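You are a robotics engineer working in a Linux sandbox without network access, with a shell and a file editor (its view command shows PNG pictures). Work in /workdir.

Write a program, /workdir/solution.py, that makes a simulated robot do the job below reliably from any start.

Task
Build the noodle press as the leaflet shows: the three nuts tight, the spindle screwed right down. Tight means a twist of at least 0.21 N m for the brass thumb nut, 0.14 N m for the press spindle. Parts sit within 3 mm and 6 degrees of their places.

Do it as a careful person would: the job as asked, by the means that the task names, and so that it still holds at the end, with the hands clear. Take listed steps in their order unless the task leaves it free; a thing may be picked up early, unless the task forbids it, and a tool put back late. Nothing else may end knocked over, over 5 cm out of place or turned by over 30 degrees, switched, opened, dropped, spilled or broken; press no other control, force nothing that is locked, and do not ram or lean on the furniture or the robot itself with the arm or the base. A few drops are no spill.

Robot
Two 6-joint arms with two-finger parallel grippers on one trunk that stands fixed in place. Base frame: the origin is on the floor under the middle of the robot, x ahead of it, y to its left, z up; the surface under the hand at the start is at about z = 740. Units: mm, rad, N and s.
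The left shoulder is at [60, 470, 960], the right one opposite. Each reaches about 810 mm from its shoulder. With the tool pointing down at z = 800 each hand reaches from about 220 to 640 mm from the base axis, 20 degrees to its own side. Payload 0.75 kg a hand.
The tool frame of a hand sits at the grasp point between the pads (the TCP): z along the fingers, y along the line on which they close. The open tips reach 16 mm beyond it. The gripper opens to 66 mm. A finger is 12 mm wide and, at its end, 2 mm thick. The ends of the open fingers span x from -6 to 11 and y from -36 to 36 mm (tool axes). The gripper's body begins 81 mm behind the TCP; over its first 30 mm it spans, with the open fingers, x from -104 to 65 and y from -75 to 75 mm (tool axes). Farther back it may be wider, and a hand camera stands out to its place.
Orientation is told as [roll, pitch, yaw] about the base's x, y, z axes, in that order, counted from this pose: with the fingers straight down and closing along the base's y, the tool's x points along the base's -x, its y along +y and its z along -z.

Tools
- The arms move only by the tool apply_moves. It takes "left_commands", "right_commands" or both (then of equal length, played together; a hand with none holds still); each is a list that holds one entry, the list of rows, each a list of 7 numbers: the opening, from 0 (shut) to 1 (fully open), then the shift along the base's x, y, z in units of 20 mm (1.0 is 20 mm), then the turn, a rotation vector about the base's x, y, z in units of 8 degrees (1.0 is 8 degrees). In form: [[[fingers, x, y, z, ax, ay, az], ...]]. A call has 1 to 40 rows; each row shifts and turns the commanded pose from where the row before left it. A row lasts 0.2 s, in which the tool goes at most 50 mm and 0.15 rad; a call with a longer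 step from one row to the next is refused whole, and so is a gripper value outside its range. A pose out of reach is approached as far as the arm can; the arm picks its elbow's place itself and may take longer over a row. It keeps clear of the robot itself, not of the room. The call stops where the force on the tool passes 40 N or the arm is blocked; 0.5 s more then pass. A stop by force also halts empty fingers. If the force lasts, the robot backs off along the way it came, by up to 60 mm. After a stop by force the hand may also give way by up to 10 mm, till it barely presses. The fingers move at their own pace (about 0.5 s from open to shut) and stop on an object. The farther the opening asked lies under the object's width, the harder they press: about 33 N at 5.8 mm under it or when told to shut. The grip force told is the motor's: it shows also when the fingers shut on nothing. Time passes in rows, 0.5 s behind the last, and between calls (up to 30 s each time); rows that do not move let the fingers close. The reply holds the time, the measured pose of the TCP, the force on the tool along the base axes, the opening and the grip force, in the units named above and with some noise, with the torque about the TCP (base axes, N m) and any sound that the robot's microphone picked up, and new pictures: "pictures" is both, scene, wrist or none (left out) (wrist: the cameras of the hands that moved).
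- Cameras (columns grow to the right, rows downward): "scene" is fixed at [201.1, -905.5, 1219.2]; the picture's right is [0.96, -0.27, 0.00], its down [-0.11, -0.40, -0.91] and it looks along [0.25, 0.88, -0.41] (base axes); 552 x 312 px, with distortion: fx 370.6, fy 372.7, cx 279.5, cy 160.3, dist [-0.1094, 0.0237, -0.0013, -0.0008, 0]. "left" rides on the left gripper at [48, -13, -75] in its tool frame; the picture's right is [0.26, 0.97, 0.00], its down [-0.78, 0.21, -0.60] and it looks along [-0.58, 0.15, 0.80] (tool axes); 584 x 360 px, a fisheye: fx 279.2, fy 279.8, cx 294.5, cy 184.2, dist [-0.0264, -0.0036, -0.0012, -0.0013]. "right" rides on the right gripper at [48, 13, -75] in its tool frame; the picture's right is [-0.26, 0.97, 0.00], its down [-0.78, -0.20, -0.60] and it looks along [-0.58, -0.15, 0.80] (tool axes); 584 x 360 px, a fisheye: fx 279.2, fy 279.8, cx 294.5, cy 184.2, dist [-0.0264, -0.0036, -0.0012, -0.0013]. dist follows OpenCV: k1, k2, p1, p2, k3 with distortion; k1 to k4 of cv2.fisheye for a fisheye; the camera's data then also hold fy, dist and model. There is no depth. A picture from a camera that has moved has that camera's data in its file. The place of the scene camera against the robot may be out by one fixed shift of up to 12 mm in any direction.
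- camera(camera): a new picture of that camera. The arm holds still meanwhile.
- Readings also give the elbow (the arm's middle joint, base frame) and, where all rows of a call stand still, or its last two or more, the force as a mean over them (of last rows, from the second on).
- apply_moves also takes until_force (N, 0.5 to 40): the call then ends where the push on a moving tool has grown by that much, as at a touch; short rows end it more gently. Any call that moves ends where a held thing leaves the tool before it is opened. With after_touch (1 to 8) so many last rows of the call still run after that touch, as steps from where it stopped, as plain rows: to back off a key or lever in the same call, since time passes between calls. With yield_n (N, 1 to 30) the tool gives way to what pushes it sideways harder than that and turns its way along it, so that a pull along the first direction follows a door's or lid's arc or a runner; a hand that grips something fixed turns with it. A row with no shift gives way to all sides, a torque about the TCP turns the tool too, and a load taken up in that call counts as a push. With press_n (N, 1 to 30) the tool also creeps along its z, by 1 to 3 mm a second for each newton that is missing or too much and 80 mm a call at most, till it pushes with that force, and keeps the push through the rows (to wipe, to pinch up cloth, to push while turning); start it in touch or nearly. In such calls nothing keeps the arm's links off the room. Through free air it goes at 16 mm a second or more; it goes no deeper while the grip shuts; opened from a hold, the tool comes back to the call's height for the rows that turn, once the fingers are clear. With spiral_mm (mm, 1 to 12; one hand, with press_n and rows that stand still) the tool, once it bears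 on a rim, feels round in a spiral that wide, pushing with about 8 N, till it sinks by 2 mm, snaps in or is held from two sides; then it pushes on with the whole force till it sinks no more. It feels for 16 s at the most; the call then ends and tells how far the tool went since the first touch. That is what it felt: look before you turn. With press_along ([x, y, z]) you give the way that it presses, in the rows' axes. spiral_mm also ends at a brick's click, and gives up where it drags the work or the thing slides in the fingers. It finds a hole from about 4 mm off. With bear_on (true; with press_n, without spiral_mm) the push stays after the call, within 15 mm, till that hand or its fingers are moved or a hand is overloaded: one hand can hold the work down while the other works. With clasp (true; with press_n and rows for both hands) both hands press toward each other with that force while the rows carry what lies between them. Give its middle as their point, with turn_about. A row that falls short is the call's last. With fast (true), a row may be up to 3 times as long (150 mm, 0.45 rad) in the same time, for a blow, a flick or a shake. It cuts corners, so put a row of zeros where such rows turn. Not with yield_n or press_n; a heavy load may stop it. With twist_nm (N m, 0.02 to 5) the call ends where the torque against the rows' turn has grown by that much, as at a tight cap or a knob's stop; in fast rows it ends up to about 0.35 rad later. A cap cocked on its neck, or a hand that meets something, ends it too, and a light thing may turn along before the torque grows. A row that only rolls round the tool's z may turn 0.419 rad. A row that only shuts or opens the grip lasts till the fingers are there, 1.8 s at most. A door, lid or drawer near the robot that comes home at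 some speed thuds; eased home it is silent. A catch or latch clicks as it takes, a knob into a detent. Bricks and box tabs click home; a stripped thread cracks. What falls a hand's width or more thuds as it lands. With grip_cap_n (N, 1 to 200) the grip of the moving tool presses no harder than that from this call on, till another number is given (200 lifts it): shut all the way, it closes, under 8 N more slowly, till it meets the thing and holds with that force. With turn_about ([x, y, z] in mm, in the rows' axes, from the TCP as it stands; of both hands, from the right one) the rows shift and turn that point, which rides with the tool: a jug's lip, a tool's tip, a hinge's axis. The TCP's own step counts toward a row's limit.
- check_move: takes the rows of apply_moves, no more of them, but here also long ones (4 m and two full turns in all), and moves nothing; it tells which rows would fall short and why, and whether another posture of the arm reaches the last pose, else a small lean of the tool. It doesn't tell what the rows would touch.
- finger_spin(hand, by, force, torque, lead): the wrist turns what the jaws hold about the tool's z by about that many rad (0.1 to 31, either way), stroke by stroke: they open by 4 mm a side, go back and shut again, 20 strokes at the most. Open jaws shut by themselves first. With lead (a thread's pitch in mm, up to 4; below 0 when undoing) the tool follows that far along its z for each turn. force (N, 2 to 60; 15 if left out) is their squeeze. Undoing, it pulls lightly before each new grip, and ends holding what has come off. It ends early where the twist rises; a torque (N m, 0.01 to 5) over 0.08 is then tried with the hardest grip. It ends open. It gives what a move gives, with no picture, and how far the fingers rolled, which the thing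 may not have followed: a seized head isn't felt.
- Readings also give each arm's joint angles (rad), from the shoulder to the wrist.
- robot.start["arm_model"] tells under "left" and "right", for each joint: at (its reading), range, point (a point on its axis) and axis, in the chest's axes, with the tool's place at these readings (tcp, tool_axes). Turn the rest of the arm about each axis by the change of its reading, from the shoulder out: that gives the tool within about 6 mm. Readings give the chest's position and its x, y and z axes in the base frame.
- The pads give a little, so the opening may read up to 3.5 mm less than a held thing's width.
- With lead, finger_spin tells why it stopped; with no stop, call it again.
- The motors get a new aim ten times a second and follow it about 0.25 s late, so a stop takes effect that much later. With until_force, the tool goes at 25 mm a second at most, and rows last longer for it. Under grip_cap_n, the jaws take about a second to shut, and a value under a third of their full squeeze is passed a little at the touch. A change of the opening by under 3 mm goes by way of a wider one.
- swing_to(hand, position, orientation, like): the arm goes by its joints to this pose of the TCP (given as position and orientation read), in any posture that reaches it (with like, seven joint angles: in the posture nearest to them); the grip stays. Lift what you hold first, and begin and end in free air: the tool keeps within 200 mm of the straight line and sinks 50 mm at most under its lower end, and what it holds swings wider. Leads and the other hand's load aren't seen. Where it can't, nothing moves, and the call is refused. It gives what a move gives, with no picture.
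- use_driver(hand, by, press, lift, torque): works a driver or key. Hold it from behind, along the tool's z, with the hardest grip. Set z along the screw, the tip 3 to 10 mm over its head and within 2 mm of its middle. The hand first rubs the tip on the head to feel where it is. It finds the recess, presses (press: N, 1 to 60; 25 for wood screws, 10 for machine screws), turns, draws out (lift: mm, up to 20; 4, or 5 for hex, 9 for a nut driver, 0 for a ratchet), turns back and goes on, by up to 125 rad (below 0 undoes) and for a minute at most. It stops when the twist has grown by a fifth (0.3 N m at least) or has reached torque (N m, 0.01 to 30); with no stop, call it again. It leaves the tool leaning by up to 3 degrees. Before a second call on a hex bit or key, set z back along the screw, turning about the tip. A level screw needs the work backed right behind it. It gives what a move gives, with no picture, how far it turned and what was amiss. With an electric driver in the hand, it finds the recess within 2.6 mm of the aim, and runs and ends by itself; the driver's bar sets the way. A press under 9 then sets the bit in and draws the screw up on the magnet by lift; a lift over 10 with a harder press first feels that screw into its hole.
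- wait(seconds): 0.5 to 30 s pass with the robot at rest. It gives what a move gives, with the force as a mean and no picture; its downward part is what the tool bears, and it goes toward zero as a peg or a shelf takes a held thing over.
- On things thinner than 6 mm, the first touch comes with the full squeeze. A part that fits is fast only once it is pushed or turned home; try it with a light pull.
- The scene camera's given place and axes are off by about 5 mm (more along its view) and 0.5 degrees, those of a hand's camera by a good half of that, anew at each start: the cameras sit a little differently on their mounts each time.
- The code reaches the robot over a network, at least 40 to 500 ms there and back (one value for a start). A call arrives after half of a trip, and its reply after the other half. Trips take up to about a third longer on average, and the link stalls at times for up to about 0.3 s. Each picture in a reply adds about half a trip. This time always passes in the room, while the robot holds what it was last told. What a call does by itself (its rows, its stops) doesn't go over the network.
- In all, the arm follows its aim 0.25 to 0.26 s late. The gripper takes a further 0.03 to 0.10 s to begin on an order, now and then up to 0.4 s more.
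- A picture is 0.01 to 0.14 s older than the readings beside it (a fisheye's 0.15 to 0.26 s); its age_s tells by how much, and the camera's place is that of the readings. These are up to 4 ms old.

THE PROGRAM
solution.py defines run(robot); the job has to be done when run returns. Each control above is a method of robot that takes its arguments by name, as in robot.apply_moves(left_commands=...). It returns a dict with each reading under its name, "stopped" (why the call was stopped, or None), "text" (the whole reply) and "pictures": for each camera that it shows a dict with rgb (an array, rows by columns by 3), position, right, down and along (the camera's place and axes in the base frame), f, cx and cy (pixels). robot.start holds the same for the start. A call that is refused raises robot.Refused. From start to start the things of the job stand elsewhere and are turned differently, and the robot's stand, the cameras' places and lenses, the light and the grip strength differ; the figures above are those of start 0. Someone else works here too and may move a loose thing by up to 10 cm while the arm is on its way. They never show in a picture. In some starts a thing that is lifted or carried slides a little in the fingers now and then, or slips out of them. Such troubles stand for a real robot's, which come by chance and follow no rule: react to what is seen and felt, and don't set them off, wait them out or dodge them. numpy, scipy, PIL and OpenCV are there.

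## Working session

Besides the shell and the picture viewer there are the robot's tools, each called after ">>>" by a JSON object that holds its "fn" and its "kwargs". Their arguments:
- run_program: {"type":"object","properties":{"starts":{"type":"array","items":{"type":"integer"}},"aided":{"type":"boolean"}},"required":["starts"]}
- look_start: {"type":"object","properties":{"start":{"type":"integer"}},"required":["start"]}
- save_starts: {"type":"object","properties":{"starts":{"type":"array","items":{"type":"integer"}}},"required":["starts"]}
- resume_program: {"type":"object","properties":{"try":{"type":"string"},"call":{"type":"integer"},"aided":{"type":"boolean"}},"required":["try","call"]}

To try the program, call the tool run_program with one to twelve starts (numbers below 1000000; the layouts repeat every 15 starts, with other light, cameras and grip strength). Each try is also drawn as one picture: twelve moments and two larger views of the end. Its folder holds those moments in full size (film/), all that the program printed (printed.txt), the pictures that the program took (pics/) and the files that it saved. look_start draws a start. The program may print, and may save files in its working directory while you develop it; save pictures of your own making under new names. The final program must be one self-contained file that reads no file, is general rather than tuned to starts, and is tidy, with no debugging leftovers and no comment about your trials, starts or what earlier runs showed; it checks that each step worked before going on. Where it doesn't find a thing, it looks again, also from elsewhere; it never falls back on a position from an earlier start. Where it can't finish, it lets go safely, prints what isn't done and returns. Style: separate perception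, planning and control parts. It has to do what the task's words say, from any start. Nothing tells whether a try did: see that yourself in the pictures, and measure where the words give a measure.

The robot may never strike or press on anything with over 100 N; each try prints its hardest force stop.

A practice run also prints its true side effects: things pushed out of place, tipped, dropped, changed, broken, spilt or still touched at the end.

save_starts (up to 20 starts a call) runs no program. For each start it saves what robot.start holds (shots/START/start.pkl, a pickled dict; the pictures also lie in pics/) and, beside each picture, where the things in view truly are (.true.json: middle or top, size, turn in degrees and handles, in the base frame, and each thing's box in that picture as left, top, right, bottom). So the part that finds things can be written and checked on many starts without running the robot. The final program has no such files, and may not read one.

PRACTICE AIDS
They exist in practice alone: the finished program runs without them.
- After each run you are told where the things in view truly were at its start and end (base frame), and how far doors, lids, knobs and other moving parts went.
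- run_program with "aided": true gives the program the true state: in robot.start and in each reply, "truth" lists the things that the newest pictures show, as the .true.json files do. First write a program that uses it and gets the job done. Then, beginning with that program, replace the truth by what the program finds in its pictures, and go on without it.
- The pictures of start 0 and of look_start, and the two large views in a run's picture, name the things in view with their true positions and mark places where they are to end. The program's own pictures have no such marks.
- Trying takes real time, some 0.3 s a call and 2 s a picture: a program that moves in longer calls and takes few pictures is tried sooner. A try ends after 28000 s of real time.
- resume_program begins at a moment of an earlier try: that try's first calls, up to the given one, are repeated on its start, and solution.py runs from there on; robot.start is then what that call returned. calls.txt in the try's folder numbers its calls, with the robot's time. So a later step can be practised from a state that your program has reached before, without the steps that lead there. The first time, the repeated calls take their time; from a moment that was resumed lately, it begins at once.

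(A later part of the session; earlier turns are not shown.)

```bash
cd /workdir && sed -n 1,380p src/60_job.py
```

```text
# ======================================================================================
# The job
# ======================================================================================

# Places from which the left hand looks at the table, as x, y, z, lean and roll; the right hand's are their mirror images.
STATIONS = [(500, 560, 980, 0.1, 1.4), (420, 560, 980, -0.15, 2.0), (520, 400, 980, 0.35, 2.7), (430, 300, 1000, 0.0, 1.4),
            (290, 390, 1000, -0.15, 0.0), (560, 210, 990, 0.45, -2.7), (400, 10, 990, 0.45, -2.7), (390, 130, 1000, 0.0, -1.4),
            (270, 170, 1000, -0.15, 0.0)]
PARKED = (330, 420, 1030, 0.0, 0.0)
PATIENCE = 22

# The heights are those of the part's underside above the table when it is home, and of the TCP above that underside.
# A stroke ends where the twist has grown by `stop`; `tight` is the twist that the task asks for.
Thread = collections.namedtuple("Thread", "pitch home tcp width opening period lift stop tight")
THREADS = {NUT: Thread(1.25, 135.0, 21.0, 28.0, 48.0, 0.1, 0.0, 0.19, 0.21),
           SPINDLE: Thread(1.5, 122.0, 58.0, 21.8, 38.0, np.pi, 29.0, 0.145, 0.14)}
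AIMED_TWIST, TWIST_DOUBT = 0.32, 0.06


def station_pose(hand, x, y, z, lean, roll):
    return outward(hand, np.array([x, y * SIDE[hand], z], float), lean, roll * SIDE[hand])


class Job:
    def __init__(self, robot):
        self.arms = {hand: Arm(robot, hand) for hand in HANDS}
        self.scene = self.planner = self.focus = None
        self.tight, self.surveys, self.drags = [], 0, 0

    # ---------------------------------------------------------------- getting about

    def rows_to(self, arm, tool):
        """Rows that take a hand to a pose by a clear way, once the other arm is out of it."""
        end = arm.calibration.joints(tool)
        if end is None:
            raise Setback("a pose lies out of reach")
        rows, arm.parked = [], False
        for q in route(self.scene, arm.calibration, arm.goal, end, max(arm.opening, arm.width), arm.load, arm.in_hand):
            rows += arm.rows_along(arm.path_through([q])) if abs(q - arm.goal).max() > 1e-6 else []
        return rows

    def park(self, arm):
        if not arm.parked:
            arm.go(self.rows_to(arm, station_pose(arm.hand, *PARKED)), hold=1)
            arm.parked = True

    def call_up(self, hand, opening):
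        """Gives the table over to one arm, and opens its fingers."""
        self.park(self.arms[HANDS[hand == HANDS[0]]])
        arm = self.arms[hand]
        arm.opening = opening
        return arm

    def withdraw(self, arm, opening, part):
        """Lets go of a part and draws the fingers off it."""
        arm.set_opening(opening)
        arm.load = None
        arm.go(arm.rows_line(hover_over(arm.aim, part), pace=10), hold=2)

    # ---------------------------------------------------------------- looking

    def tour(self):
        """Views of the whole table from both hands, each time from slightly other places."""
        if self.scene:
            for arm in self.arms.values():
                self.park(arm)
        other = np.array([25 * math.sin(2.1 * self.surveys), 30 * math.sin(4 * self.surveys), 0, 0, 0])
        self.surveys += 1
        views = []
        for pair in zip(STATIONS, STATIONS[::-1]):
            rows = {}
            for arm, station in zip(self.arms.values(), pair):
                arm.opening, arm.parked = FULL_OPENING, False
                q = backward(arm.hand, station_pose(arm.hand, *(station + other)))
                rows[arm] = arm.rows_along(arm.path_through([q])) + [arm.row()]
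            if play(rows):
                raise Setback("the arms were stopped while looking round")
            views += [arm.look() for arm in rows]
        return views

    def glance(self, point):
        """A few views of one place from the nearest hand."""
        arm = self.call_up(nearest_hand(point), FULL_OPENING)

        def remoteness(station):
            camera = station_pose(arm.hand, *station) @ arm.calibration.mount()
            return length(point - camera[:3, 3]) / max(0.05, unit(point - camera[:3, 3]) @ camera[:3, 2]) ** 3

        views = []
        for station in sorted(sorted(STATIONS, key=remoteness)[:4], key=lambda station: station[4]):
            arm.go(self.rows_to(arm, station_pose(arm.hand, *station)), hold=1)
            views.append(arm.look())
        return views

    def survey(self):
        if self.scene is None:
            self.scene = Scene(self.tour())
            self.planner = Planner(self.scene, {hand: arm.calibration for hand, arm in self.arms.items()})
        else:
            self.scene.review(self.tour(), self.planner.likely_places())

    def find_foot_in(self, view):
        scene = self.scene
        if scene.track_foot([view]) < FAINTLY_SEEN and len(view.edges(scene.foot, scene.things)[0]) > 80:
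            raise Setback("the press foot is not where it was")

    # ---------------------------------------------------------------- taking and putting

    def take(self, arm, carry):
        part, grip = carry.part, carry.grip
        part.T, self.focus = carry.take.T, carry.part.middle
        arm.settle(self.rows_to(arm, hover_over(part.T @ grip.tool, part)), rounds=1)
        for _ in range(3):
            before = part.middle
            if self.scene.track_part([arm.look()], part) < CLEARLY_SEEN:
                raise Setback("the %s is not where it was" % part.kind.name)
            arm.settle(arm.rows_line(hover_over(part.T @ grip.tool, part)), tolerance=1.2, rounds=2)
            if length(part.middle - before) < 5:
                break
        arm.go(arm.rows_line(shifted(part.T @ grip.tool, -Z), pace=8), hold=3)
        if length(arm.miss[3:5]) > 2.5 or arm.miss[5] > 2.5:
            arm.settle(tolerance=1.5, rounds=2)
        if part.kind is HOLDER:
            arm.go(arm.rows_line(shifted(arm.aim, -Z * 3.5), pace=2), hold=1)
        if not arm.close_on(grip.width):
            self.withdraw(arm, carry.take.opening, part)
            raise Setback("the fingers missed the %s" % part.kind.name)
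        arm.load, arm.in_hand = part, inverse(grip.tool)

    def rows_lift(self, arm):
        """Rows that lift the load straight up, off any peg; on the rods it is levelled first, so that it does not jam."""
        T, foot = arm.aim @ arm.in_hand, self.scene.foot.T
        on_press = length((T - foot)[:2, 3]) < FOOT_RADIUS - 10
        rows = []
        if on_press and arm.load.kind in SNUG_PARTS and 0.03 < tilt_of(T) < 0.35:
            rows = arm.rows_line(upright(T, T[2, 3]) @ inverse(arm.in_hand), pace=4)
        return rows + arm.rows_line(shifted(arm.aim, Z * max(36.0, on_press * (TABLE_Z + ROD_TOP + 14 - T[2, 3]))), pace=12)

    def sight_load(self, arm):
        """Looks at the load, and measures how it sits in the fingers."""
        view, part = arm.look(), arm.load
        part.T = view.tool @ arm.in_hand
        if self.scene.track_held(view, part, arm.in_hand) > FAINTLY_SEEN:
            arm.in_hand = inverse(view.tool) @ part.T
        else:
            part.T = view.tool @ arm.in_hand
        return view

    def set_down(self, arm, spot, width):
        """Sets the load on the ground in the pose given."""
        part = arm.load
        arm.settle(self.rows_lift(arm) + self.rows_to(arm, shifted(spot, Z * 24) @ inverse(arm.in_hand)), rounds=1)
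        self.focus = spot[:3, 3]
        self.sight_load(arm)
        tool = squared_up(part.T, spot, 0) @ inverse(arm.in_hand)
        arm.settle(arm.rows_line(shifted(tool, Z * 12)), tolerance=1.5, rounds=2)
        arm.go(arm.rows_line(shifted(tool, -Z * 3), pace=4), hold=3)
        part.T = tool @ arm.in_hand
        self.withdraw(arm, width + 2 * RELEASE_GAP + 4, part)
        if self.scene.track_part([arm.look()], part) < FAINTLY_SEEN:
            raise Setback("the %s did not stay where it was set down" % part.kind.name)

    def over_seat(self, arm, step, key, height):
        """The tool pose that holds the load over its seat, with its underside at that height above the table."""
        T = squared_up(arm.aim @ arm.in_hand, self.planner.seat_pose(step, key), seat_spokes(step))
        return T @ pose(p=Z * (height - step.rest)) @ inverse(arm.in_hand)

    def sight_seat(self, arm, step, key):
        """Looks at the load and its seat; returns the twist that would bring the one into the other."""
        view = self.sight_load(arm)
        self.find_foot_in(view)
        for guide in self.scene.mounted(step.guide):
            self.scene.track([view], guide, IN_ITS_SEAT, 2.0)
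        return twist_between(arm.load.T, squared_up(arm.load.T, self.planner.seat_pose(step, key), seat_spokes(step)))

    def line_up(self, arm, step, key, height):
        """Brings the load over its seat till the picture shows it near."""
        for _ in range(4):
            gap = self.sight_seat(arm, step, key)
            if length(gap[3:5]) < 4.5 and length(gap[:3]) < 0.06:
                return
            arm.settle(arm.rows_line(self.over_seat(arm, step, key, height)), tolerance=1.0, rounds=2)

    def enter(self, arm, step, key, grip):
        """Gets the load's first millimetres into its seat."""
        for attempt in range(5):
            self.line_up(arm, step, key, step.entry + LOOKING_GAP)
            if tilt_of(arm.in_hand @ grip.tool) > 0.12:
                T = self.over_seat(arm, step, key, step.rest) @ arm.in_hand
                self.planner.check_room(arm.hand, arm.load, Grip(inverse(arm.in_hand), grip.width), step, T)
            aside = circle(3)[attempt % 3] * 1.1 * (attempt > 1)
            arm.settle(arm.rows_line(shifted(self.over_seat(arm, step, key, step.entry + 7), aside), pace=6), tolerance=0.6, rounds=4)
            for rubs in range(1 if step.kind is DISH else 3):
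                arm.go(self.rows_rub(arm, step, key) if rubs else arm.rows_line(shifted(arm.aim, -Z * (7 + step.probe)), pace=3), hold=2)
                self.sight_seat(arm, step, key)
                if has_entered(step, arm.load.T, self.planner.seat_pose(step, key)):
                    return
            arm.settle(arm.rows_line(shifted(arm.aim, Z * (step.probe + LOOKING_GAP)), pace=6), rounds=1)
        raise Setback("the %s does not go into its place" % step.kind.name)

    def rows_rub(self, arm, step, key):
        """Rows that ease off, rub the load lightly round on what blocks it, and push it on."""
        target = self.over_seat(arm, step, key, step.entry - step.probe - 1)
        eased_off = shifted(target, Z * max(0.0, arm.tool[2, 3] - 4.5 - target[2, 3]))
        return arm.rows_line(eased_off) + arm.rows_wiggle() + arm.rows_line(target, pace=3)

    def lower(self, arm, step, key, drop):
        """Slides the load down its guide, a stretch at a time, and rubs it free where it sticks."""
        first, last = step.entry - step.probe, step.rest + (drop or -2.5)
        for height in np.linspace(first, last, 2 + int((first - last) / 25))[1:] if step.rest < first else ():
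            if step.kind is CUP and height < step.rest + 6:
                arm.settle(arm.rows_line(self.over_seat(arm, step, key, step.rest + 6), pace=9), tolerance=0.8, rounds=2)
            arm.go(arm.rows_line(self.over_seat(arm, step, key, height), pace=9), hold=2)
            for _ in range(2):
                if arm.miss[5] > 8:
                    arm.go(arm.rows_wiggle(), hold=2)
            if arm.miss[5] > 14:
                raise Setback("the %s jams on its way down" % step.kind.name)

    def mount(self, arm, step, put, grip):
        """Puts the load into its seat."""
        part, key = arm.load, put.seat
        above = max(step.entry, ROD_TOP) + LOOKING_GAP
        arm.settle(self.rows_lift(arm) + self.rows_to(arm, shifted(put.T, Z * (above - step.rest)) @ inverse(arm.in_hand)), rounds=1)
        self.focus = self.scene.foot.middle
        if step.entry < ROD_TOP:
            self.line_up(arm, step, key, above)
            arm.settle(arm.rows_line(self.over_seat(arm, step, key, step.entry + LOOKING_GAP)), rounds=1)
        self.enter(arm, step, key, grip)
        self.lower(arm, step, key, put.drop)
        part.T = arm.tool @ arm.in_hand
        self.withdraw(arm, grip.width + 2 * RELEASE_GAP, part)
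        self.check_seat(arm, part, step, key)

    def check_seat(self, arm, part, step, key):
        view, released = arm.look(), part.T
        part.T = squared_up(released, self.planner.seat_pose(step, key), seat_spokes(step))
        self.find_foot_in(view)
        seat = squared_up(released, self.planner.seat_pose(step, key), seat_spokes(step))
        score = self.scene.track_seated(view, part, seat, max(0, released[2, 3] - seat[2, 3]) + 6)
        if score < FAINTLY_SEEN or not self.adopt(part, step, seat):
            raise Setback("the %s does not sit in its place" % part.kind.name)

    def adopt(self, part, step, seat):
        """Counts a part as mounted if it lies in the seat."""
        if part.kind is not step.kind or not sits(step, part.T, seat):
            return False
        T = squared_up(part.T, seat, seat_spokes(step))
        part.T = shifted(T, (part.T - T)[:3, 3] * [1, 1, 0] * (step.entry < ROD_TOP))
        self.scene.loose.remove(part)
        self.scene.foot.riders.append(part)
        return True

    def carry_out(self, carry):
        """Takes a part and puts it down; the way of holding it counts as a failure till that has worked."""
        way = carry.part.kind, carry.hand, carry.grip.lean
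        self.planner.failures[way] += 1
        arm = self.call_up(carry.hand, carry.take.opening)
        self.take(arm, carry)
        if carry.step is SET_DOWN:
            self.set_down(arm, carry.put.T, carry.grip.width)
        else:
            self.mount(arm, carry.step, carry.put, carry.grip)
        self.planner.failures[way] -= 1

    # ---------------------------------------------------------------- drawing the foot nearer

    def draw_foot(self, drag):
        arm, foot, rod = self.call_up(drag.hand, 40.0), self.scene.foot, RODS[drag.rod]
        self.focus, self.drags = foot.middle, self.drags + 1
        rise = Z * (TABLE_Z + ROD_TOP + 36 - drag.tool[2, 3])
        expected = (foot.T @ rod)[:3, 3]
        arm.settle(self.rows_to(arm, shifted(drag.tool, rise)), rounds=1)
        self.find_foot_in(arm.look())
        pin = (foot.T @ rod)[:3, 3]
        tool = shifted(drag.tool, (pin - expected) * [1, 1, 0])
        arm.settle(arm.rows_line(shifted(tool, rise)), tolerance=1.5, rounds=2)
        arm.go(arm.rows_line(tool), hold=2)
        arm.set_opening(0)
        held = arm.width > 3
        moved = self.pull(arm, tool, drag.shift) if held else np.zeros(3)
        arm.set_opening(40.0)
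        arm.go(arm.rows_line(shifted(arm.aim, rise)), hold=2)
        turn = trailed(foot.T[:2, 3], pin[:2], moved[None, :2])[1][0]
        if self.scene.follow_foot(arm.look(), rod, pin + moved, turn) < FAINTLY_SEEN or not held:
            raise Setback("the press foot did not follow the hand")

    def pull(self, arm, tool, shift):
        """Draws a held rod along, leading it by as much as the soft arm lags; returns how far it came."""
        moved, lag = np.zeros(3), np.zeros(3)
        for _ in range(9):
            if (shift - moved) @ unit(shift) < 5:
                break
            stretch = unit(shift - moved) * min(40.0, length(shift - moved))
            arm.go(arm.rows_line(shifted(tool, moved + stretch + lag), pace=7), hold=2)
            moved, lag = (arm.tool - tool)[:3, 3] * [1, 1, 0], -arm.miss[3:] * [1, 1, 0]
            lag = unit(lag) * min(length(lag), DRAG_LAG)
        arm.go(arm.rows_line(shifted(tool, moved)) + arm.rows_dither())
        return moved

    # ---------------------------------------------------------------- screwing

    def sight_screw(self, arm, part):
        """Looks at a nut or the spindle; returns how far it still is above its home."""
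        view, foot, home = arm.look(), self.scene.foot, THREADS[part.kind].home
        self.find_foot_in(view)
        local = inverse(foot.T) @ part.T
        lowest = foot.T @ shifted(local, Z * (home - local[2, 3]))
        if self.scene.track_screw(view, part, lowest) < FAINTLY_SEEN:
            foot.riders.remove(part)
            raise Setback("the %s is not on its thread" % part.kind.name)
        return (inverse(foot.T) @ part.T)[2, 3] - home

    def screw(self, part):
        """Turns a nut or the spindle home and tightens it."""
        thread = THREADS[part.kind]
        hand, tool = self.planner.turning_pose(part, thread)
        arm = self.call_up(hand, thread.opening)
        self.focus = self.scene.foot.middle
        arm.settle(self.rows_to(arm, hover_over(tool, part)), rounds=1)
        left = self.sight_screw(arm, part)
        for _ in range(3):
            tool = self.planner.turning_pose(part, thread, [hand])[1]
            arm.settle(arm.rows_along(arm.path_through([arm.calibration.joints(hover_over(tool, part))])), tolerance=1.0)
            self.straddle(arm, arm.rows_line(tool, pace=8))
            twist = self.tighten(arm, thread) if self.turn_home(arm, thread, left) else 0.0
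            self.withdraw(arm, thread.opening, part)
            left = self.sight_screw(arm, part)
            if left < 3.2 and twist >= thread.tight + TWIST_DOUBT:
                print("A %s is home, tightened with %.2f N m." % (part.kind.name, twist))
                self.tight.append(part)
                return
        raise Setback("the %s does not go home" % part.kind.name)

    def straddle(self, arm, rows):
        """Brings the open fingers round a screw's head."""
        arm.go(rows + [arm.row()] + arm.rows_rest())
        if length(arm.miss[3:5]) > 3.0 or abs(arm.miss[5]) > 2.8:
            arm.settle(tolerance=1.3, rounds=3)

    def turn_home(self, arm, thread, left):
        """Turns stroke by stroke till the twist rises, and tells whether it did; ends with open fingers at a stroke's start."""
        met = False
        while not met and left > -5 and arm.close_on(thread.width):
            first, goal, trim = arm.roll, arm.goal, arm.trim
            stroke = first + ROLL_LIMIT - 0.1
            free = min(stroke, max(0.0, left - 1.5) / thread.pitch * TURN)
            rows = (arm.rows_roll(free) if free else []) + (arm.rows_roll(stroke - free, 0.2) if free < stroke else [])
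            stopped = play({arm: rows}, twist_nm=thread.stop)
            if stopped and "torque" not in stopped:
                raise Setback("the %s arm was %s" % (arm.hand, stopped))
            met, arm.goal, arm.trim = bool(stopped), np.r_[goal[:5], arm.goal[5]], trim
            sink = (first - arm.roll) / TURN * thread.pitch
            arm.set_opening(thread.opening)
            back = (ROLL_LIMIT - 0.1 - arm.roll) // thread.period * thread.period
            lift = thread.lift * (back > 0)
            rows = arm.rows_line(shifted(arm.aim, Z * (lift - min(sink, max(left, 0.0)))), pace=12) + arm.rows_rest() + arm.rows_roll(-back)
            self.straddle(arm, rows + (arm.rows_line(shifted(arm.aim, -Z * lift), pace=12) if lift else []))
            left -= sink
        return met

    def tighten(self, arm, thread):
        """Winds on a little at a time while the grip holds; returns the twist that the screw bore, beyond the wrist's own friction."""
        arm.go(arm.rows_roll(0.06), hold=3)
        friction, twist = max(arm.twist, 0.0), 0.0
        if arm.close_on(thread.width):
            while twist < AIMED_TWIST and arm.roll > 0.3 - ROLL_LIMIT and arm.width > thread.width - 2.8:
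                arm.go(arm.rows_roll(np.clip(0.6 * (AIMED_TWIST - twist), 0.05, 0.15), 0.08), hold=3)
                twist = max(twist, arm.twist - friction)
        return twist

    # ---------------------------------------------------------------- the order of things

    def next_step(self):
        """Does the next piece of the job."""
        scene, planner = self.scene, self.planner
        for step in STEPS:
            seats = planner.open_seats(step)
```

```bash
cd /workdir && sed -n 380,460p src/60_job.py; cat src/00_head.py src/10_geometry.py
```

```text
            seats = planner.open_seats(step)
            slack = [part for part in scene.mounted(step.kind) if step.kind in THREADS and part not in self.tight]
            if seats or slack:
                break
        if scene.missing and self.surveys < 3 or seats and not any(part.kind is step.kind for part in scene.loose):
            self.focus = None
            raise Setback("not found: " + ", ".join(kind.name for kind in scene.missing))
        drag = next_drag(planner, np.inf if self.drags else 720.0)
        carry = clearing_carry(planner, drag) if drag else planner.next_carry(step) if seats else None
        if carry:
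            self.carry_out(carry)
        elif drag:
            self.draw_foot(drag)
        else:
            self.screw(slack[0])

    def free_hand(self, arm):
        """Empties a hand after a setback and lifts it clear."""
        part = arm.load
        arm.rewind()
        if part and arm.width > 1.0:
            part.T = arm.tool @ arm.in_hand
            width = arm.width
            self.set_down(arm, self.planner.spot_for_load(arm.hand, part, Grip(inverse(arm.in_hand), width, 0)), width)
        elif not arm.parked:
            if part:
                self.scene.loose.remove(part)
                arm.load, self.focus = None, arm.tool[:3, 3] * [1, 1, 0] + Z * BOARD_Z
            arm.set_opening(max(arm.opening, arm.width + 10))
            lifted = raised(arm.calibration, arm.goal, 40)
            arm.go(arm.rows_along(arm.path_through([arm.goal if lifted is None else lifted])))

    def recover(self):
        """Empties the hands and looks anew, first at the place of the trouble, then everywhere."""
        if self.scene:
            for arm in self.arms.values():
                self.free_hand(arm)
        focus, self.focus = self.focus, None
        if focus is not None:
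            self.scene.review(self.glance(focus), self.planner.likely_places(), focus, 190.0)
        if focus is None or self.scene.missing:
            self.survey()
        for (step, seat), part in itertools.product(self.planner.next_seats(), list(self.scene.loose)):
            self.adopt(part, step, seat)

    def undone(self):
        mounted = self.scene.foot.riders if self.scene else []
        return ["%s a %s" % (verb, kind.name) for verb, kinds, done in (("place", PARTS, mounted), ("tighten", THREADS, self.tight))
                for kind in kinds for _ in range(kind.count - sum(part.kind is kind for part in done))]

    def run(self):
        """Works on till the job is done, or till it has not got any further for a long while."""
        action, least, patience = self.recover, np.inf, PATIENCE
        while self.undone() and patience:
            try:
                action()
                action = self.next_step
            except Setback as setback:
                print("Setback:", setback)
                action = self.recover
            left = len(self.undone())
            least, patience = min(least, left), PATIENCE if left < least else patience - 1
        self.finish()

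    def finish(self):
        for arm in self.arms.values():
            try:
                if self.scene:
                    self.free_hand(arm) if self.undone() else None
                    self.park(arm)
            except Setback as setback:
                print("Could not clear the %s hand: %s" % (arm.hand, setback))
        print("Not done: " + "; ".join(self.undone()) if self.undone() else "The noodle press is built.")


def run(robot):
    Job(robot).run()
"""Builds the noodle press: perception, planning and control, then the job itself."""

import collections
import functools
import itertools
import math

import cv2
import numpy as np
from scipy.spatial import ConvexHull, cKDTree
from scipy.spatial.transform import Rotation

cv2.setNumThreads(1)


class Setback(Exception):
    """A step did not work out; the job looks again and tries anew."""


# ======================================================================================
# Geometry: poses are 4 x 4 matrices, twists are (rotation vector, shift); mm and rad
# ======================================================================================

X, Y, Z = np.eye(3)
TURN = 2 * np.pi


def unit(v):
    v = np.asarray(v, float)
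    return v / (np.linalg.norm(v, axis=-1, keepdims=True) + 1e-12)


def length(v):
    return np.linalg.norm(v, axis=-1)


def heading(v):
    return math.atan2(v[1], v[0])


def wrapped(angle, period=TURN):
    return (angle + period / 2) % period - period / 2


def rot_x(a):
    c, s = math.cos(a), math.sin(a)
    return np.array([[1, 0, 0], [0, c, -s], [0, s, c]])


def rot_y(a):
    c, s = math.cos(a), math.sin(a)
    return np.array([[c, 0, s], [0, 1, 0], [-s, 0, c]])


def rot_z(a):
    c, s = math.cos(a), math.sin(a)
    return np.array([[c, -s, 0], [s, c, 0], [0, 0, 1]])


def rotation(vector):
    return cv2.Rodrigues(np.array(vector, float))[0]


def rotation_vector(R):
    return Rotation.from_matrix(R).as_rotvec()


def swing(a, b):
    """The shortest rotation that takes direction a to direction b."""
    axis = np.cross(a, b)
    angle = math.atan2(length(axis), np.dot(a, b))
    return rotation(angle * unit(axis if length(axis) > 1e-9 else np.cross(a, [0.6, 0.8, 0.1])))


def pose(R=np.eye(3), p=(0, 0, 0)):
    T = np.eye(4)
    T[:3, :3], T[:3, 3] = R, p
    return T


def inverse(T):
    return pose(T[:3, :3].T, -T[:3, 3] @ T[:3, :3])


def carried(T, points):
    return points @ T[:3, :3].T + T[:3, 3]


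def shifted(T, shift):
    return pose(T[:3, :3], T[:3, 3] + shift)


def nudged(T, twist):
    """T turned about its own origin and shifted, both along the outer axes."""
    return pose(rotation(twist[:3]) @ T[:3, :3], T[:3, 3] + twist[3:])


def twist_between(A, B):
    """The twist for which nudged(A, twist) is B."""
    return np.r_[rotation_vector(B[:3, :3] @ A[:3, :3].T), B[:3, 3] - A[:3, 3]]


def tilt_of(T):
    return math.acos(min(1.0, max(-1.0, T[2, 2])))


def circle(count, phase=0.5):
    a = (np.arange(count) + phase) * TURN / count
    return np.stack([np.cos(a), np.sin(a), 0 * a], 1)


def grid(*axes):
    return np.stack(np.meshgrid(*axes, indexing="ij"), -1).reshape(-1, len(axes)).astype(float)


def span(reach, step):
    """Steps to either side of zero."""
    count = int(reach / step + 1e-6)
    return np.arange(-count, count + 1) * step


# ======================================================================================
# The robot: arm kinematics and the shape of a hand
# ======================================================================================

HANDS = ("left", "right")
SIDE = {"left": 1, "right": -1}
SHOULDER = {hand: np.array([60.0, 470.0 * SIDE[hand], 960.0]) for hand in HANDS}
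UPPER_ARM, ELBOW_BEND = math.hypot(300, 60), math.atan2(60, 300)
FOREARM, HAND_LENGTH = 300.0, 199.7
WORKING_RANGE = np.array([[-2.0, -1.6, 0.56, -2.8, 0.28, -2.8], [2.0, 1.18, 2.9, 2.8, 2.0, 2.8]])
ROLL_LIMIT = 2.9
TOOL_DOWN = np.diag([-1.0, 1.0, -1.0])
FULL_OPENING = 66.0


def forward(hand, q):
    """Elbow, wrist and tool pose at the joint angles q."""
    s = -SIDE[hand]
    waist = rot_z(s * q[0])
    elbow = SHOULDER[hand] + waist @ rot_y(q[1] + ELBOW_BEND)[:, 2] * UPPER_ARM
    fore = waist @ rot_y(q[1] + q[2])
    wrist = elbow + fore[:, 2] * FOREARM
    R = fore @ rot_z(s * q[3]) @ rot_y(q[4]) @ rot_z(s * q[5])
    return elbow, wrist, pose(R, wrist + R[:, 2] * HAND_LENGTH)


def backward(hand, T):
    """Joint angles for a tool pose with the elbow up, or None if it lies out of reach."""
    s = -SIDE[hand]
    w = T[:3, 3] - T[:3, 2] * HAND_LENGTH - SHOULDER[hand]
    d = math.sqrt(w @ w)
    if not 50 < d < UPPER_ARM + FOREARM - 0.01:
        return None
    q0, slope = heading(w), math.atan2(math.hypot(w[0], w[1]), w[2])
    q1 = slope - math.acos((UPPER_ARM ** 2 + d * d - FOREARM ** 2) / (2 * UPPER_ARM * d)) - ELBOW_BEND
    q2 = slope + math.acos((FOREARM ** 2 + d * d - UPPER_ARM ** 2) / (2 * FOREARM * d)) - q1
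    M = (rot_z(q0) @ rot_y(q1 + q2)).T @ T[:3, :3]
    return np.array([s * q0, q1, q2, s * heading(M[:, 2]), tilt_of(M), s * math.atan2(M[2, 1], -M[2, 0])])


def outward(hand, p, lean=0.0, roll=0.0):
    """Tool pose at p with the fingers leaning away from the shoulder."""
    return pose(rot_z(heading(p - SHOULDER[hand])) @ rot_y(np.pi - lean) @ rot_z(roll), p)


def pose_reading(reply, hand):
    R = Rotation.from_euler("xyz", reply[hand + "_orientation"]).as_matrix() @ TOOL_DOWN
    return pose(R, reply[hand + "_position"])


def joint_reading(reply, hand):
    """The coarsely read joint angles, sharpened by the finer reading of the tool's pose."""
    q, weight = np.delete(np.array(reply[hand + "_joint angles"], float), 2), np.repeat([1 / 0.001, 1 / 0.2], 3)
    here = forward(hand, q)[2]
    J = np.stack([twist_between(here, forward(hand, q + d)[2]) for d in np.eye(6) * 1e-4], 1) * weight[:, None] / 1e-4
    return q + np.linalg.solve(J.T @ J + np.eye(6) / 0.003 ** 2, J.T @ (twist_between(here, pose_reading(reply, hand)) * weight))


def camera_pose(picture):
    u, _, vt = np.linalg.svd(np.array([picture["right"], picture["down"], picture["along"]], float).T)
    return pose(u @ vt, picture["position"])


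class Calibration:
    """What lies between an arm's readings and the true places of its tool and camera.

    The values are six joint offsets, a shift of the shoulder and a twist of the camera on its mount.
    """

    def __init__(self, hand, start):
        self.hand, self.picture = hand, start["pictures"][hand]
        self.values, self.expected = np.zeros(15), np.zeros(15)
        self.spread = np.r_[np.radians([1.2, 0.4, 0.4, 3, 2.2, 3]), 7, 5, 4, np.radians([0.3] * 3), 2.5, 2.5, 2.5]
        self.told_mount = inverse(pose_reading(start, hand)) @ camera_pose(self.picture)

    def tool(self, q, values=None):
        values = self.values if values is None else values
        return shifted(forward(self.hand, q + values[:6])[2], values[6:9])

    def joints(self, T):
        q = backward(self.hand, shifted(T, -self.values[6:9]))
        return None if q is None else q - self.values[:6]

    def mount(self, values=None):
        return nudged(self.told_mount, (self.values if values is None else values)[9:])

    def camera_slopes(self, q):
        """How the camera's pose changes with each of the values."""
        here = self.tool(q) @ self.mount()
        moved = [self.values + step for step in np.diag(self.spread * 0.01)]
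        return np.stack([twist_between(here, self.tool(q, v) @ self.mount(v)) for v in moved], 1) / (self.spread * 0.01)


FINGER_TIP, PAD_MIDDLE = 16.0, 3.0
FINGER_CORNERS = {"toe": (8.33, 0.43, 16.38), "heel": (-1.37, -0.1, 14.44), "back": (-27.66, 7.23, -58), "knee": (19.83, 27.61, -43)}
FINGER_EDGES = [("toe", "heel", 0.25, 0.75, 3), ("heel", "back", 0.04, 0.75, 24), ("toe", "knee", 0.06, 0.6, 20)]
FINGER_PIECES = [
    np.array([*FINGER_CORNERS.values(), (19.8, 5.5, -43), (-26, 30, -58), (23, 5.5, -58), (23, 30, -58)]),
    np.array([(19 + 8.5 * c, t, -49 + 8.5 * s) for c, s, _ in circle(8) for t in (5.5, 29)]),
    grid([-30, 23], [8, 35], [-85, -58]),
]
HAND_PIECES = [grid(*sides) for sides in (
    ([-38, 28], [-80, 80], [-105, -73]), ([35, 62], [-24, 24], [-98, -74]), ([-118, -75], [-26, 26], [-145, -98]),
    ([-75, -40], [-15, 15], [-140, -118]), ([-40, 20], [-35, 35], [-170, -100]), ([-45, 45], [-45, 45], [-245, -170]))]


def on_fingers(points, width):
    """Points given as (x, distance from the pad, z) on either finger, in the tool's frame."""
    return [(points + [0, width / 2, 0]) * [1, side, 1] for side in (1, -1)]
```

```bash
cd /workdir && sed -n 1,300p src/40_planning.py
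```

```text
# ======================================================================================
# Planning: the leaflet's steps, and the ways to hold each part
# ======================================================================================

# `rest` and `entry` are heights of a part's underside above the table: in its seat, and where it first meets its guide.
# It is first pushed in by `probe`, and may be let go as far as `drop` above its rest.
Step = collections.namedtuple("Step", "kind seats rest entry probe drop guide")
CENTRE = [np.eye(4)]
STEPS = [
    Step(DISH, CENTRE, 13, 15, 3.5, 0, FOOT),
    Step(LONG_SLEEVE, RODS, 13, ROD_TOP, 11, 45, FOOT),
    Step(HOLDER, CENTRE, 73, ROD_TOP, 8, 25, FOOT),
    Step(CUP, CENTRE, 53, 81, 11, 5, HOLDER),
    Step(PISTON, CENTRE, 56, 103, 10, 20, CUP),
    Step(SHORT_SLEEVE, RODS, 81, ROD_TOP, 11, 25, FOOT),
    Step(BRIDGE, CENTRE, 126, ROD_TOP, 10, 0, FOOT),
    Step(NUT, RODS, 143.5, ROD_TOP, 8.5, 0, FOOT),
    Step(SPINDLE, CENTRE, 131, 150, 11, 0, BRIDGE),
]
SET_DOWN = Step(None, (), 0, 8, 0, 0, None)
LOOKING_GAP = 16.0

Grip = collections.namedtuple("Grip", "tool width cost lean", defaults=(0.0, 0))
LEANS = (0, 12, -12, 24, -24, 36, -36, 48, -48, 60, -60, 75, -75, 90, -90)


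def grips_at(tips, closing, width, depths, toward=-Z, leans=LEANS, cost=0.0, lean_cost=0.0, best_lean=0):
    """Grips whose fingertips reach down to a point of the part; a depth tells how far beyond the TCP they hold it."""
    R = np.stack([np.cross(closing, toward), closing, toward], 1)
    grips = []
    for lean, depth in itertools.product(leans, depths):
        pad, turn = np.array([PAD_MIDDLE, 0, depth]), rot_y(math.radians(lean))
        beyond = max(turn[2] @ (FINGER_CORNERS[corner] - pad) for corner in ("toe", "heel"))
        tool = pose(R @ turn, tips - toward * beyond) @ pose(p=-pad)
        grips.append(Grip(tool, width, cost + 0.08 * (depth - depths[0]) + lean_cost * math.radians(lean - best_lean) ** 2, lean))
    return grips


def all_grips():
    wall, bearings = rot_y(0.43), [rot_z(a) for a in np.radians([30, 12, 48])]
    shallow = dict(leans=(12, 0, 24, -12, 36), lean_cost=12, best_lean=11)
    grips = {
        DISH: [grips_at((43.4, 0, 23) - 16 * wall[:, 2], s * wall[:, 0], 2.6, [6], -wall[:, 2], LEANS[:7], lean_cost=2) for s in (1, -1)],
        LONG_SLEEVE: [grips_at((0, 0, 38), Y, 18, [3, 9, 13])],
        HOLDER: [grips_at(R @ (34.3, 0, 1), s * R[:, 0], 10, [12], **shallow) for R in bearings for s in (1, -1)]
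        + [grips_at((0, 48, 1), s * X, 17.4, [12], cost=0.7, **shallow) for s in (1, -1)],
        CUP: [grips_at((0, 0, 34.5), Y, 55, [8, 12])],
        PISTON: [grips_at((0, 0, 42), Y, 16, [3, 9], lean_cost=0.5), grips_at((0, 0, 16), Y, 16, [6], cost=1)],
        SHORT_SLEEVE: [grips_at((0, 0, 23), Y, 18, [3, 9, 13])],
        BRIDGE: [grips_at((0, 0, 11), rot_z(a)[:, 0], 30, [9], leans=LEANS[:9], lean_cost=1) for a in np.arange(8) * TURN / 24],
        NUT: [grips_at((0, 0, 2), Y, 28, [9, 12], lean_cost=1, best_lean=6)],
        SPINDLE: [grips_at((0, 0, 42), X, 21.8, [6], leans=LEANS[:9])]
        + [grips_at((0, 21, 53.6) - 7 * rot_y(b)[:, 2], s * rot_y(b)[:, 0], 13, [9], -rot_y(b)[:, 2], LEANS[:5], cost=1.5)
           for b in span(1.4, 0.35) for s in (1, -1)],
    }
    return {kind: sum(groups, []) for kind, groups in grips.items()}


GRIPS = all_grips()


def alike_poses(kind, T, spokes):
    """Poses in which a part with so many spokes looks the same as at T."""
    spins = np.arange(spokes) * TURN / spokes if spokes else heading(T[2, :2]) + np.arange(24) * TURN / 24
    poses = [T @ pose(rot_z(spin)) for spin in spins]
    return poses + [P @ pose(rot_y(np.pi), 2 * kind.middle) for P in poses if kind.either_way]


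def seat_spokes(step):
    return 3 if step.kind in (HOLDER, BRIDGE) else 0


def squared_up(T, seat, spokes):
    """The pose in a seat that is nearest to the attitude T."""
    R = swing(T[:3, 2], seat[:3, 2]) @ T[:3, :3]
    if spokes:
        R = R @ rot_z(-wrapped(heading(R[:, 0] @ seat[:3, :3]), TURN / spokes))
    return pose(R, seat[:3, 3])


def has_entered(step, T, seat):
    """Whether a part at T has got into the guide of its seat; a part for all three rods has to be on each."""
    holes = np.array([place[:3, 3] for place in (RODS if seat_spokes(step) else CENTRE)])
    off = carried(inverse(squared_up(T, seat, seat_spokes(step))) @ T, holes) - holes
    if step.kind is DISH:
        return length(off[0, :2]) < 2.3 and off[0, 2] < 5
    return length(off[:, :2]).max() < 5.0 and step.rest + off[:, 2].max() < step.entry - 3.0


def sits(step, T, seat):
    """Whether a part at T lies in its seat."""
    gap = twist_between(squared_up(T, seat, seat_spokes(step)), T)
    lowest, highest = (-12.0, 3.3) if step.kind in (NUT, SPINDLE) else (-4.5, 4.5)
    level = length(gap[:2]) < 0.04 + 2.0 / step.kind.reach and abs(gap[2]) < 0.06
    return level and lowest < gap[5] < highest and length(gap[3:5]) < (2.5 if step.kind is DISH else 3.5)


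def way_out(tool):
    """The direction nearest to straight up in which open fingers slide off what they held."""
    return unit(Z - tool[2, 1] * tool[:3, 1])


def hover_over(tool, part):
    """The pose above a grip from which the part is looked at."""
    tips = carried(tool, Z * FINGER_TIP)[2] - 5
    return shifted(tool, way_out(tool) * max(32.0, carried(part.T, part.kind.hull)[:, 2].max() + 10 - tips))


# ======================================================================================
# Planning: clearances and routes
# ======================================================================================

class Shape:
    """A set of convex pieces."""

    def __init__(self, pieces):
        planes = []
        for piece in pieces:
            normals = np.unique(np.vstack([ConvexHull(piece).equations[:, :3], np.eye(3), -np.eye(3)]).round(1), axis=0)
            planes.append(np.c_[unit(normals), (piece @ unit(normals).T).max(0)])
        self.planes, self.starts = np.vstack(planes).astype(np.float32), np.cumsum([0] + [len(p) for p in planes[:-1]])
        self.corners = np.vstack(pieces)
        self.middle, self.half = (self.corners.max(0) + self.corners.min(0)) / 2, np.ptp(self.corners, axis=0) / 2

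    def clearance(self, T, points, most=20.0):
        """How far at least the points lie from the shape at pose T."""
        local = (T[:3, :3].T.astype(np.float32) @ points.T) - (T[:3, 3] @ T[:3, :3]).astype(np.float32)[:, None]
        for axis in range(3):
            local = local[:, abs(local[axis] - self.middle[axis]) < self.half[axis] + most]
        if not local.size:
            return most
        return min(most, float(np.maximum.reduceat(self.planes[:, :3] @ local - self.planes[:, 3:], self.starts).min()))

    def headroom(self, T, boards):
        """How far the shape is above the table and the boards."""
        corners = carried(T, self.corners)
        return (corners[:, 2] - ground_under(boards, corners)).min()


@functools.lru_cache(maxsize=64)
def hand_shape(opening):
    return Shape([side for piece in FINGER_PIECES for side in on_fingers(piece, opening)] + HAND_PIECES)


@functools.cache
def part_shape(kind):
    return Shape(kind.pieces)


def tightness(clearance, roomy=12.0):
    return np.inf if clearance < 1.5 else 0.03 * max(0.0, roomy - clearance) ** 2


def strain(q):
    """How awkward a posture is: a stretched arm or a straight wrist moves poorly."""
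    if q is None or (q < WORKING_RANGE[0]).any() or (q > WORKING_RANGE[1]).any():
        return np.inf
    return 6 * max(0, 0.95 - q[2]) ** 2 + 5 * max(0, 0.6 - q[4]) ** 2 + 0.25 * q[3] ** 2 + 0.02 * q[5] ** 2


def cheapest(options, judge, bound=np.inf):
    """The least total cost among (cost, option) pairs, and its result; judge(option) gives a further cost and the result."""
    best = None
    for cost, option in sorted(options, key=lambda pair: pair[0]):
        if cost >= bound:
            break
        further, result = judge(option)
        if cost + further < bound:
            bound, best = cost + further, result
    return (np.inf if best is None else bound), best


def raised(calibration, q, rise):
    """Joint angles that lift the tool, drawn toward the shoulder as far as the arm needs for it."""
    tool = shifted(calibration.tool(q), Z * rise)
    inward = unit((SHOULDER[calibration.hand] - tool[:3, 3]) * [1, 1, 0])
    for pull in range(0, 160, 15):
        lifted = calibration.joints(shifted(tool, inward * pull))
        if lifted is not None and lifted[2] > 0.45 and abs(lifted - q).max() < 1.2 and abs(lifted[5]) < 2.93:
            return lifted
    return None


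def route(scene, calibration, start, end, opening, load=None, in_hand=None):
    """Stations in joint space from start to end, at the lowest height that is clear."""
    cloud = scene.cloud(without=[load])
    shapes = [(hand_shape(round(opening)), np.eye(4))] + ([(part_shape(load.kind), in_hand)] if load else [])

    def room(q):
        tool = calibration.tool(q)
        return min(min(shape.clearance(tool @ T, cloud), shape.headroom(tool @ T, scene.boards)) for shape, T in shapes)

    def shortfall(a, b, wanted):
        count = 2 + int(abs((b - a) * [1, 1, 1, 0.4, 0.4, 0.25]).max() / 0.03)
        worst = 0.0
        for q in np.linspace(a, b, count):
            worst = max(worst, wanted - room(q))
            if worst > wanted:
                return np.inf
        return 40 * worst

    def lifts(q):
        wanted = min(16.0, room(q)) - 2.0
        tops = [(rise, raised(calibration, q, rise) if rise else q) for rise in (0, 25, 50, 80, 110, 145, 185, 230)]
        return [(rise + shortfall(q, top, max(wanted, 0.5)) * (rise > 0), top) for rise, top in tops if top is not None]

    pairs = [(a + b, (up, down)) for (a, up), (b, down) in itertools.product(lifts(start), lifts(end))]
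    stations = cheapest(pairs, lambda tops: (shortfall(*tops, 16.0), [*tops, end]))[1]
    if stations is None:
        raise Setback("no clear way for the %s arm" % calibration.hand)
    return stations


# ======================================================================================
# Planning: who takes a part, how, and where it goes
# ======================================================================================

Take = collections.namedtuple("Take", "T opening")
Put = collections.namedtuple("Put", "T drop seat")
Carry = collections.namedtuple("Carry", "hand part grip take put step")
RELEASE_GAP, DEAREST = 5.0, 16.0
RIM_MARKS = ring(FOOT_RADIUS, FOOT_HEIGHT, 25)
FOOT_MARKS = np.vstack([RIM_MARKS] + [carried(rod, grid([0], [0], np.linspace(30, ROD_TOP + 1, 9))) for rod in RODS])


def nearest_hand(point):
    return min(HANDS, key=lambda hand: length(point[:2] - SHOULDER[hand][:2]))


class Planner:
    def __init__(self, scene, calibrations):
        self.scene, self.calibrations, self.sights = scene, calibrations, {}
        self.failures = collections.Counter()

    def effort(self, hand, tool, above):
        """The cost of working at a tool pose and at another above it."""
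        if tool[2, 2] > -0.3:
            return np.inf
        joints = self.calibrations[hand].joints
        low = joints(tool)
        if strain(low) == np.inf:
            return np.inf
        high = joints(above)
        return np.inf if high is None or abs(high - low).max() > 1.5 else max(strain(low), strain(high)) + 2 * (1 + tool[2, 2])

    def blindness(self, hand, part, T, grip):
        """The cost of seeing little of the foot while the part hovers at T."""
        calibration = self.calibrations[hand]
        if (hand, round(grip.width)) not in self.sights:
            self.sights[hand, round(grip.width)] = View(calibration.picture, calibration, np.ones(6), grip.width)
        view = self.sights[hand, round(grip.width)]
        view.pose = T @ grip.tool @ calibration.mount()
        view.eye = view.pose[:3, 3]
        marks = carried(self.scene.foot.T, FOOT_MARKS)
        weights = 1 / (1 + (length(marks - T[:3, 3]) / 70) ** 2)
        seen = view.unhidden(marks, [Thing(part.kind, T)])
        return 12 * max(0.0, 0.6 - np.average(seen, weights=weights)) ** 2 + 7 * ramp(seen[:len(RIM_MARKS)].mean(), 0.3, 0.0)

    def takes(self, hand, part, grip):
        options = []
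        for T in alike_poses(part.kind, part.T, part.kind.spokes):
            tool = T @ grip.tool
            options.append((self.effort(hand, tool, shifted(tool, Z * 40)), T))
        return [option for option in options if option[0] < np.inf]

    def judge_take(self, part, grip, T, cloud):
        tool, best = T @ grip.tool, (np.inf, None)
        poses = [shifted(tool, way_out(tool) * rise) for rise in (0, 16, 40)]
        for gap in (11, 6):
            shape = hand_shape(round(min(FULL_OPENING, grip.width + 2 * gap)))
            headroom = shape.headroom(tool, self.scene.boards)
            if headroom > 0.2:
                cost = 0.2 * max(0, 2 - headroom) + tightness(min(shape.clearance(P, cloud) for P in poses))
                if cost < best[0]:
                    cost += tightness(min(shape.clearance(P, part.skin.astype(np.float32)) for P in poses[:2]), 9.0)
                    best = min(best, (cost, Take(T, min(FULL_OPENING, grip.width + 2 * gap))), key=lambda pair: pair[0])
        return best

    def puts(self, hand, kind, grip, step, seats):
        """Ways to bring a grip to the seats, a dict of poses."""
        rise = LOOKING_GAP + (step.entry if step is SET_DOWN else max(step.entry, ROD_TOP)) - step.rest
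        options = []
        for key, seat_pose in seats.items():
            for T in alike_poses(kind, seat_pose, seat_spokes(step))[:seat_spokes(step) or 24]:
                tool = T @ grip.tool
                options.append((self.effort(hand, tool, shifted(tool, Z * rise)), (T, key)))
        return [option for option in options if option[0] < np.inf]

    def judge_put(self, hand, part, grip, step, T, key, cloud):
        tool, shape = T @ grip.tool, hand_shape(round(min(FULL_OPENING, grip.width + 2 * RELEASE_GAP)))
        room = min(shape.clearance(shifted(tool, Z * (step.drop + rise)), cloud) for rise in (15, 35, 65, 100))
        if step is SET_DOWN:
            cost = tightness(part_shape(part.kind).clearance(T, cloud, 30.0) - 8, 22.0) + 1e9 * (shape.headroom(tool, self.scene.boards) < 0.2)
        else:
            cost = self.blindness(hand, part, shifted(T, Z * (step.entry + LOOKING_GAP - step.rest)), grip)
        best = (np.inf, None)
        for drop in range(step.drop, -1, -5):
            room = min(room, shape.clearance(shifted(tool, Z * drop), cloud))
```

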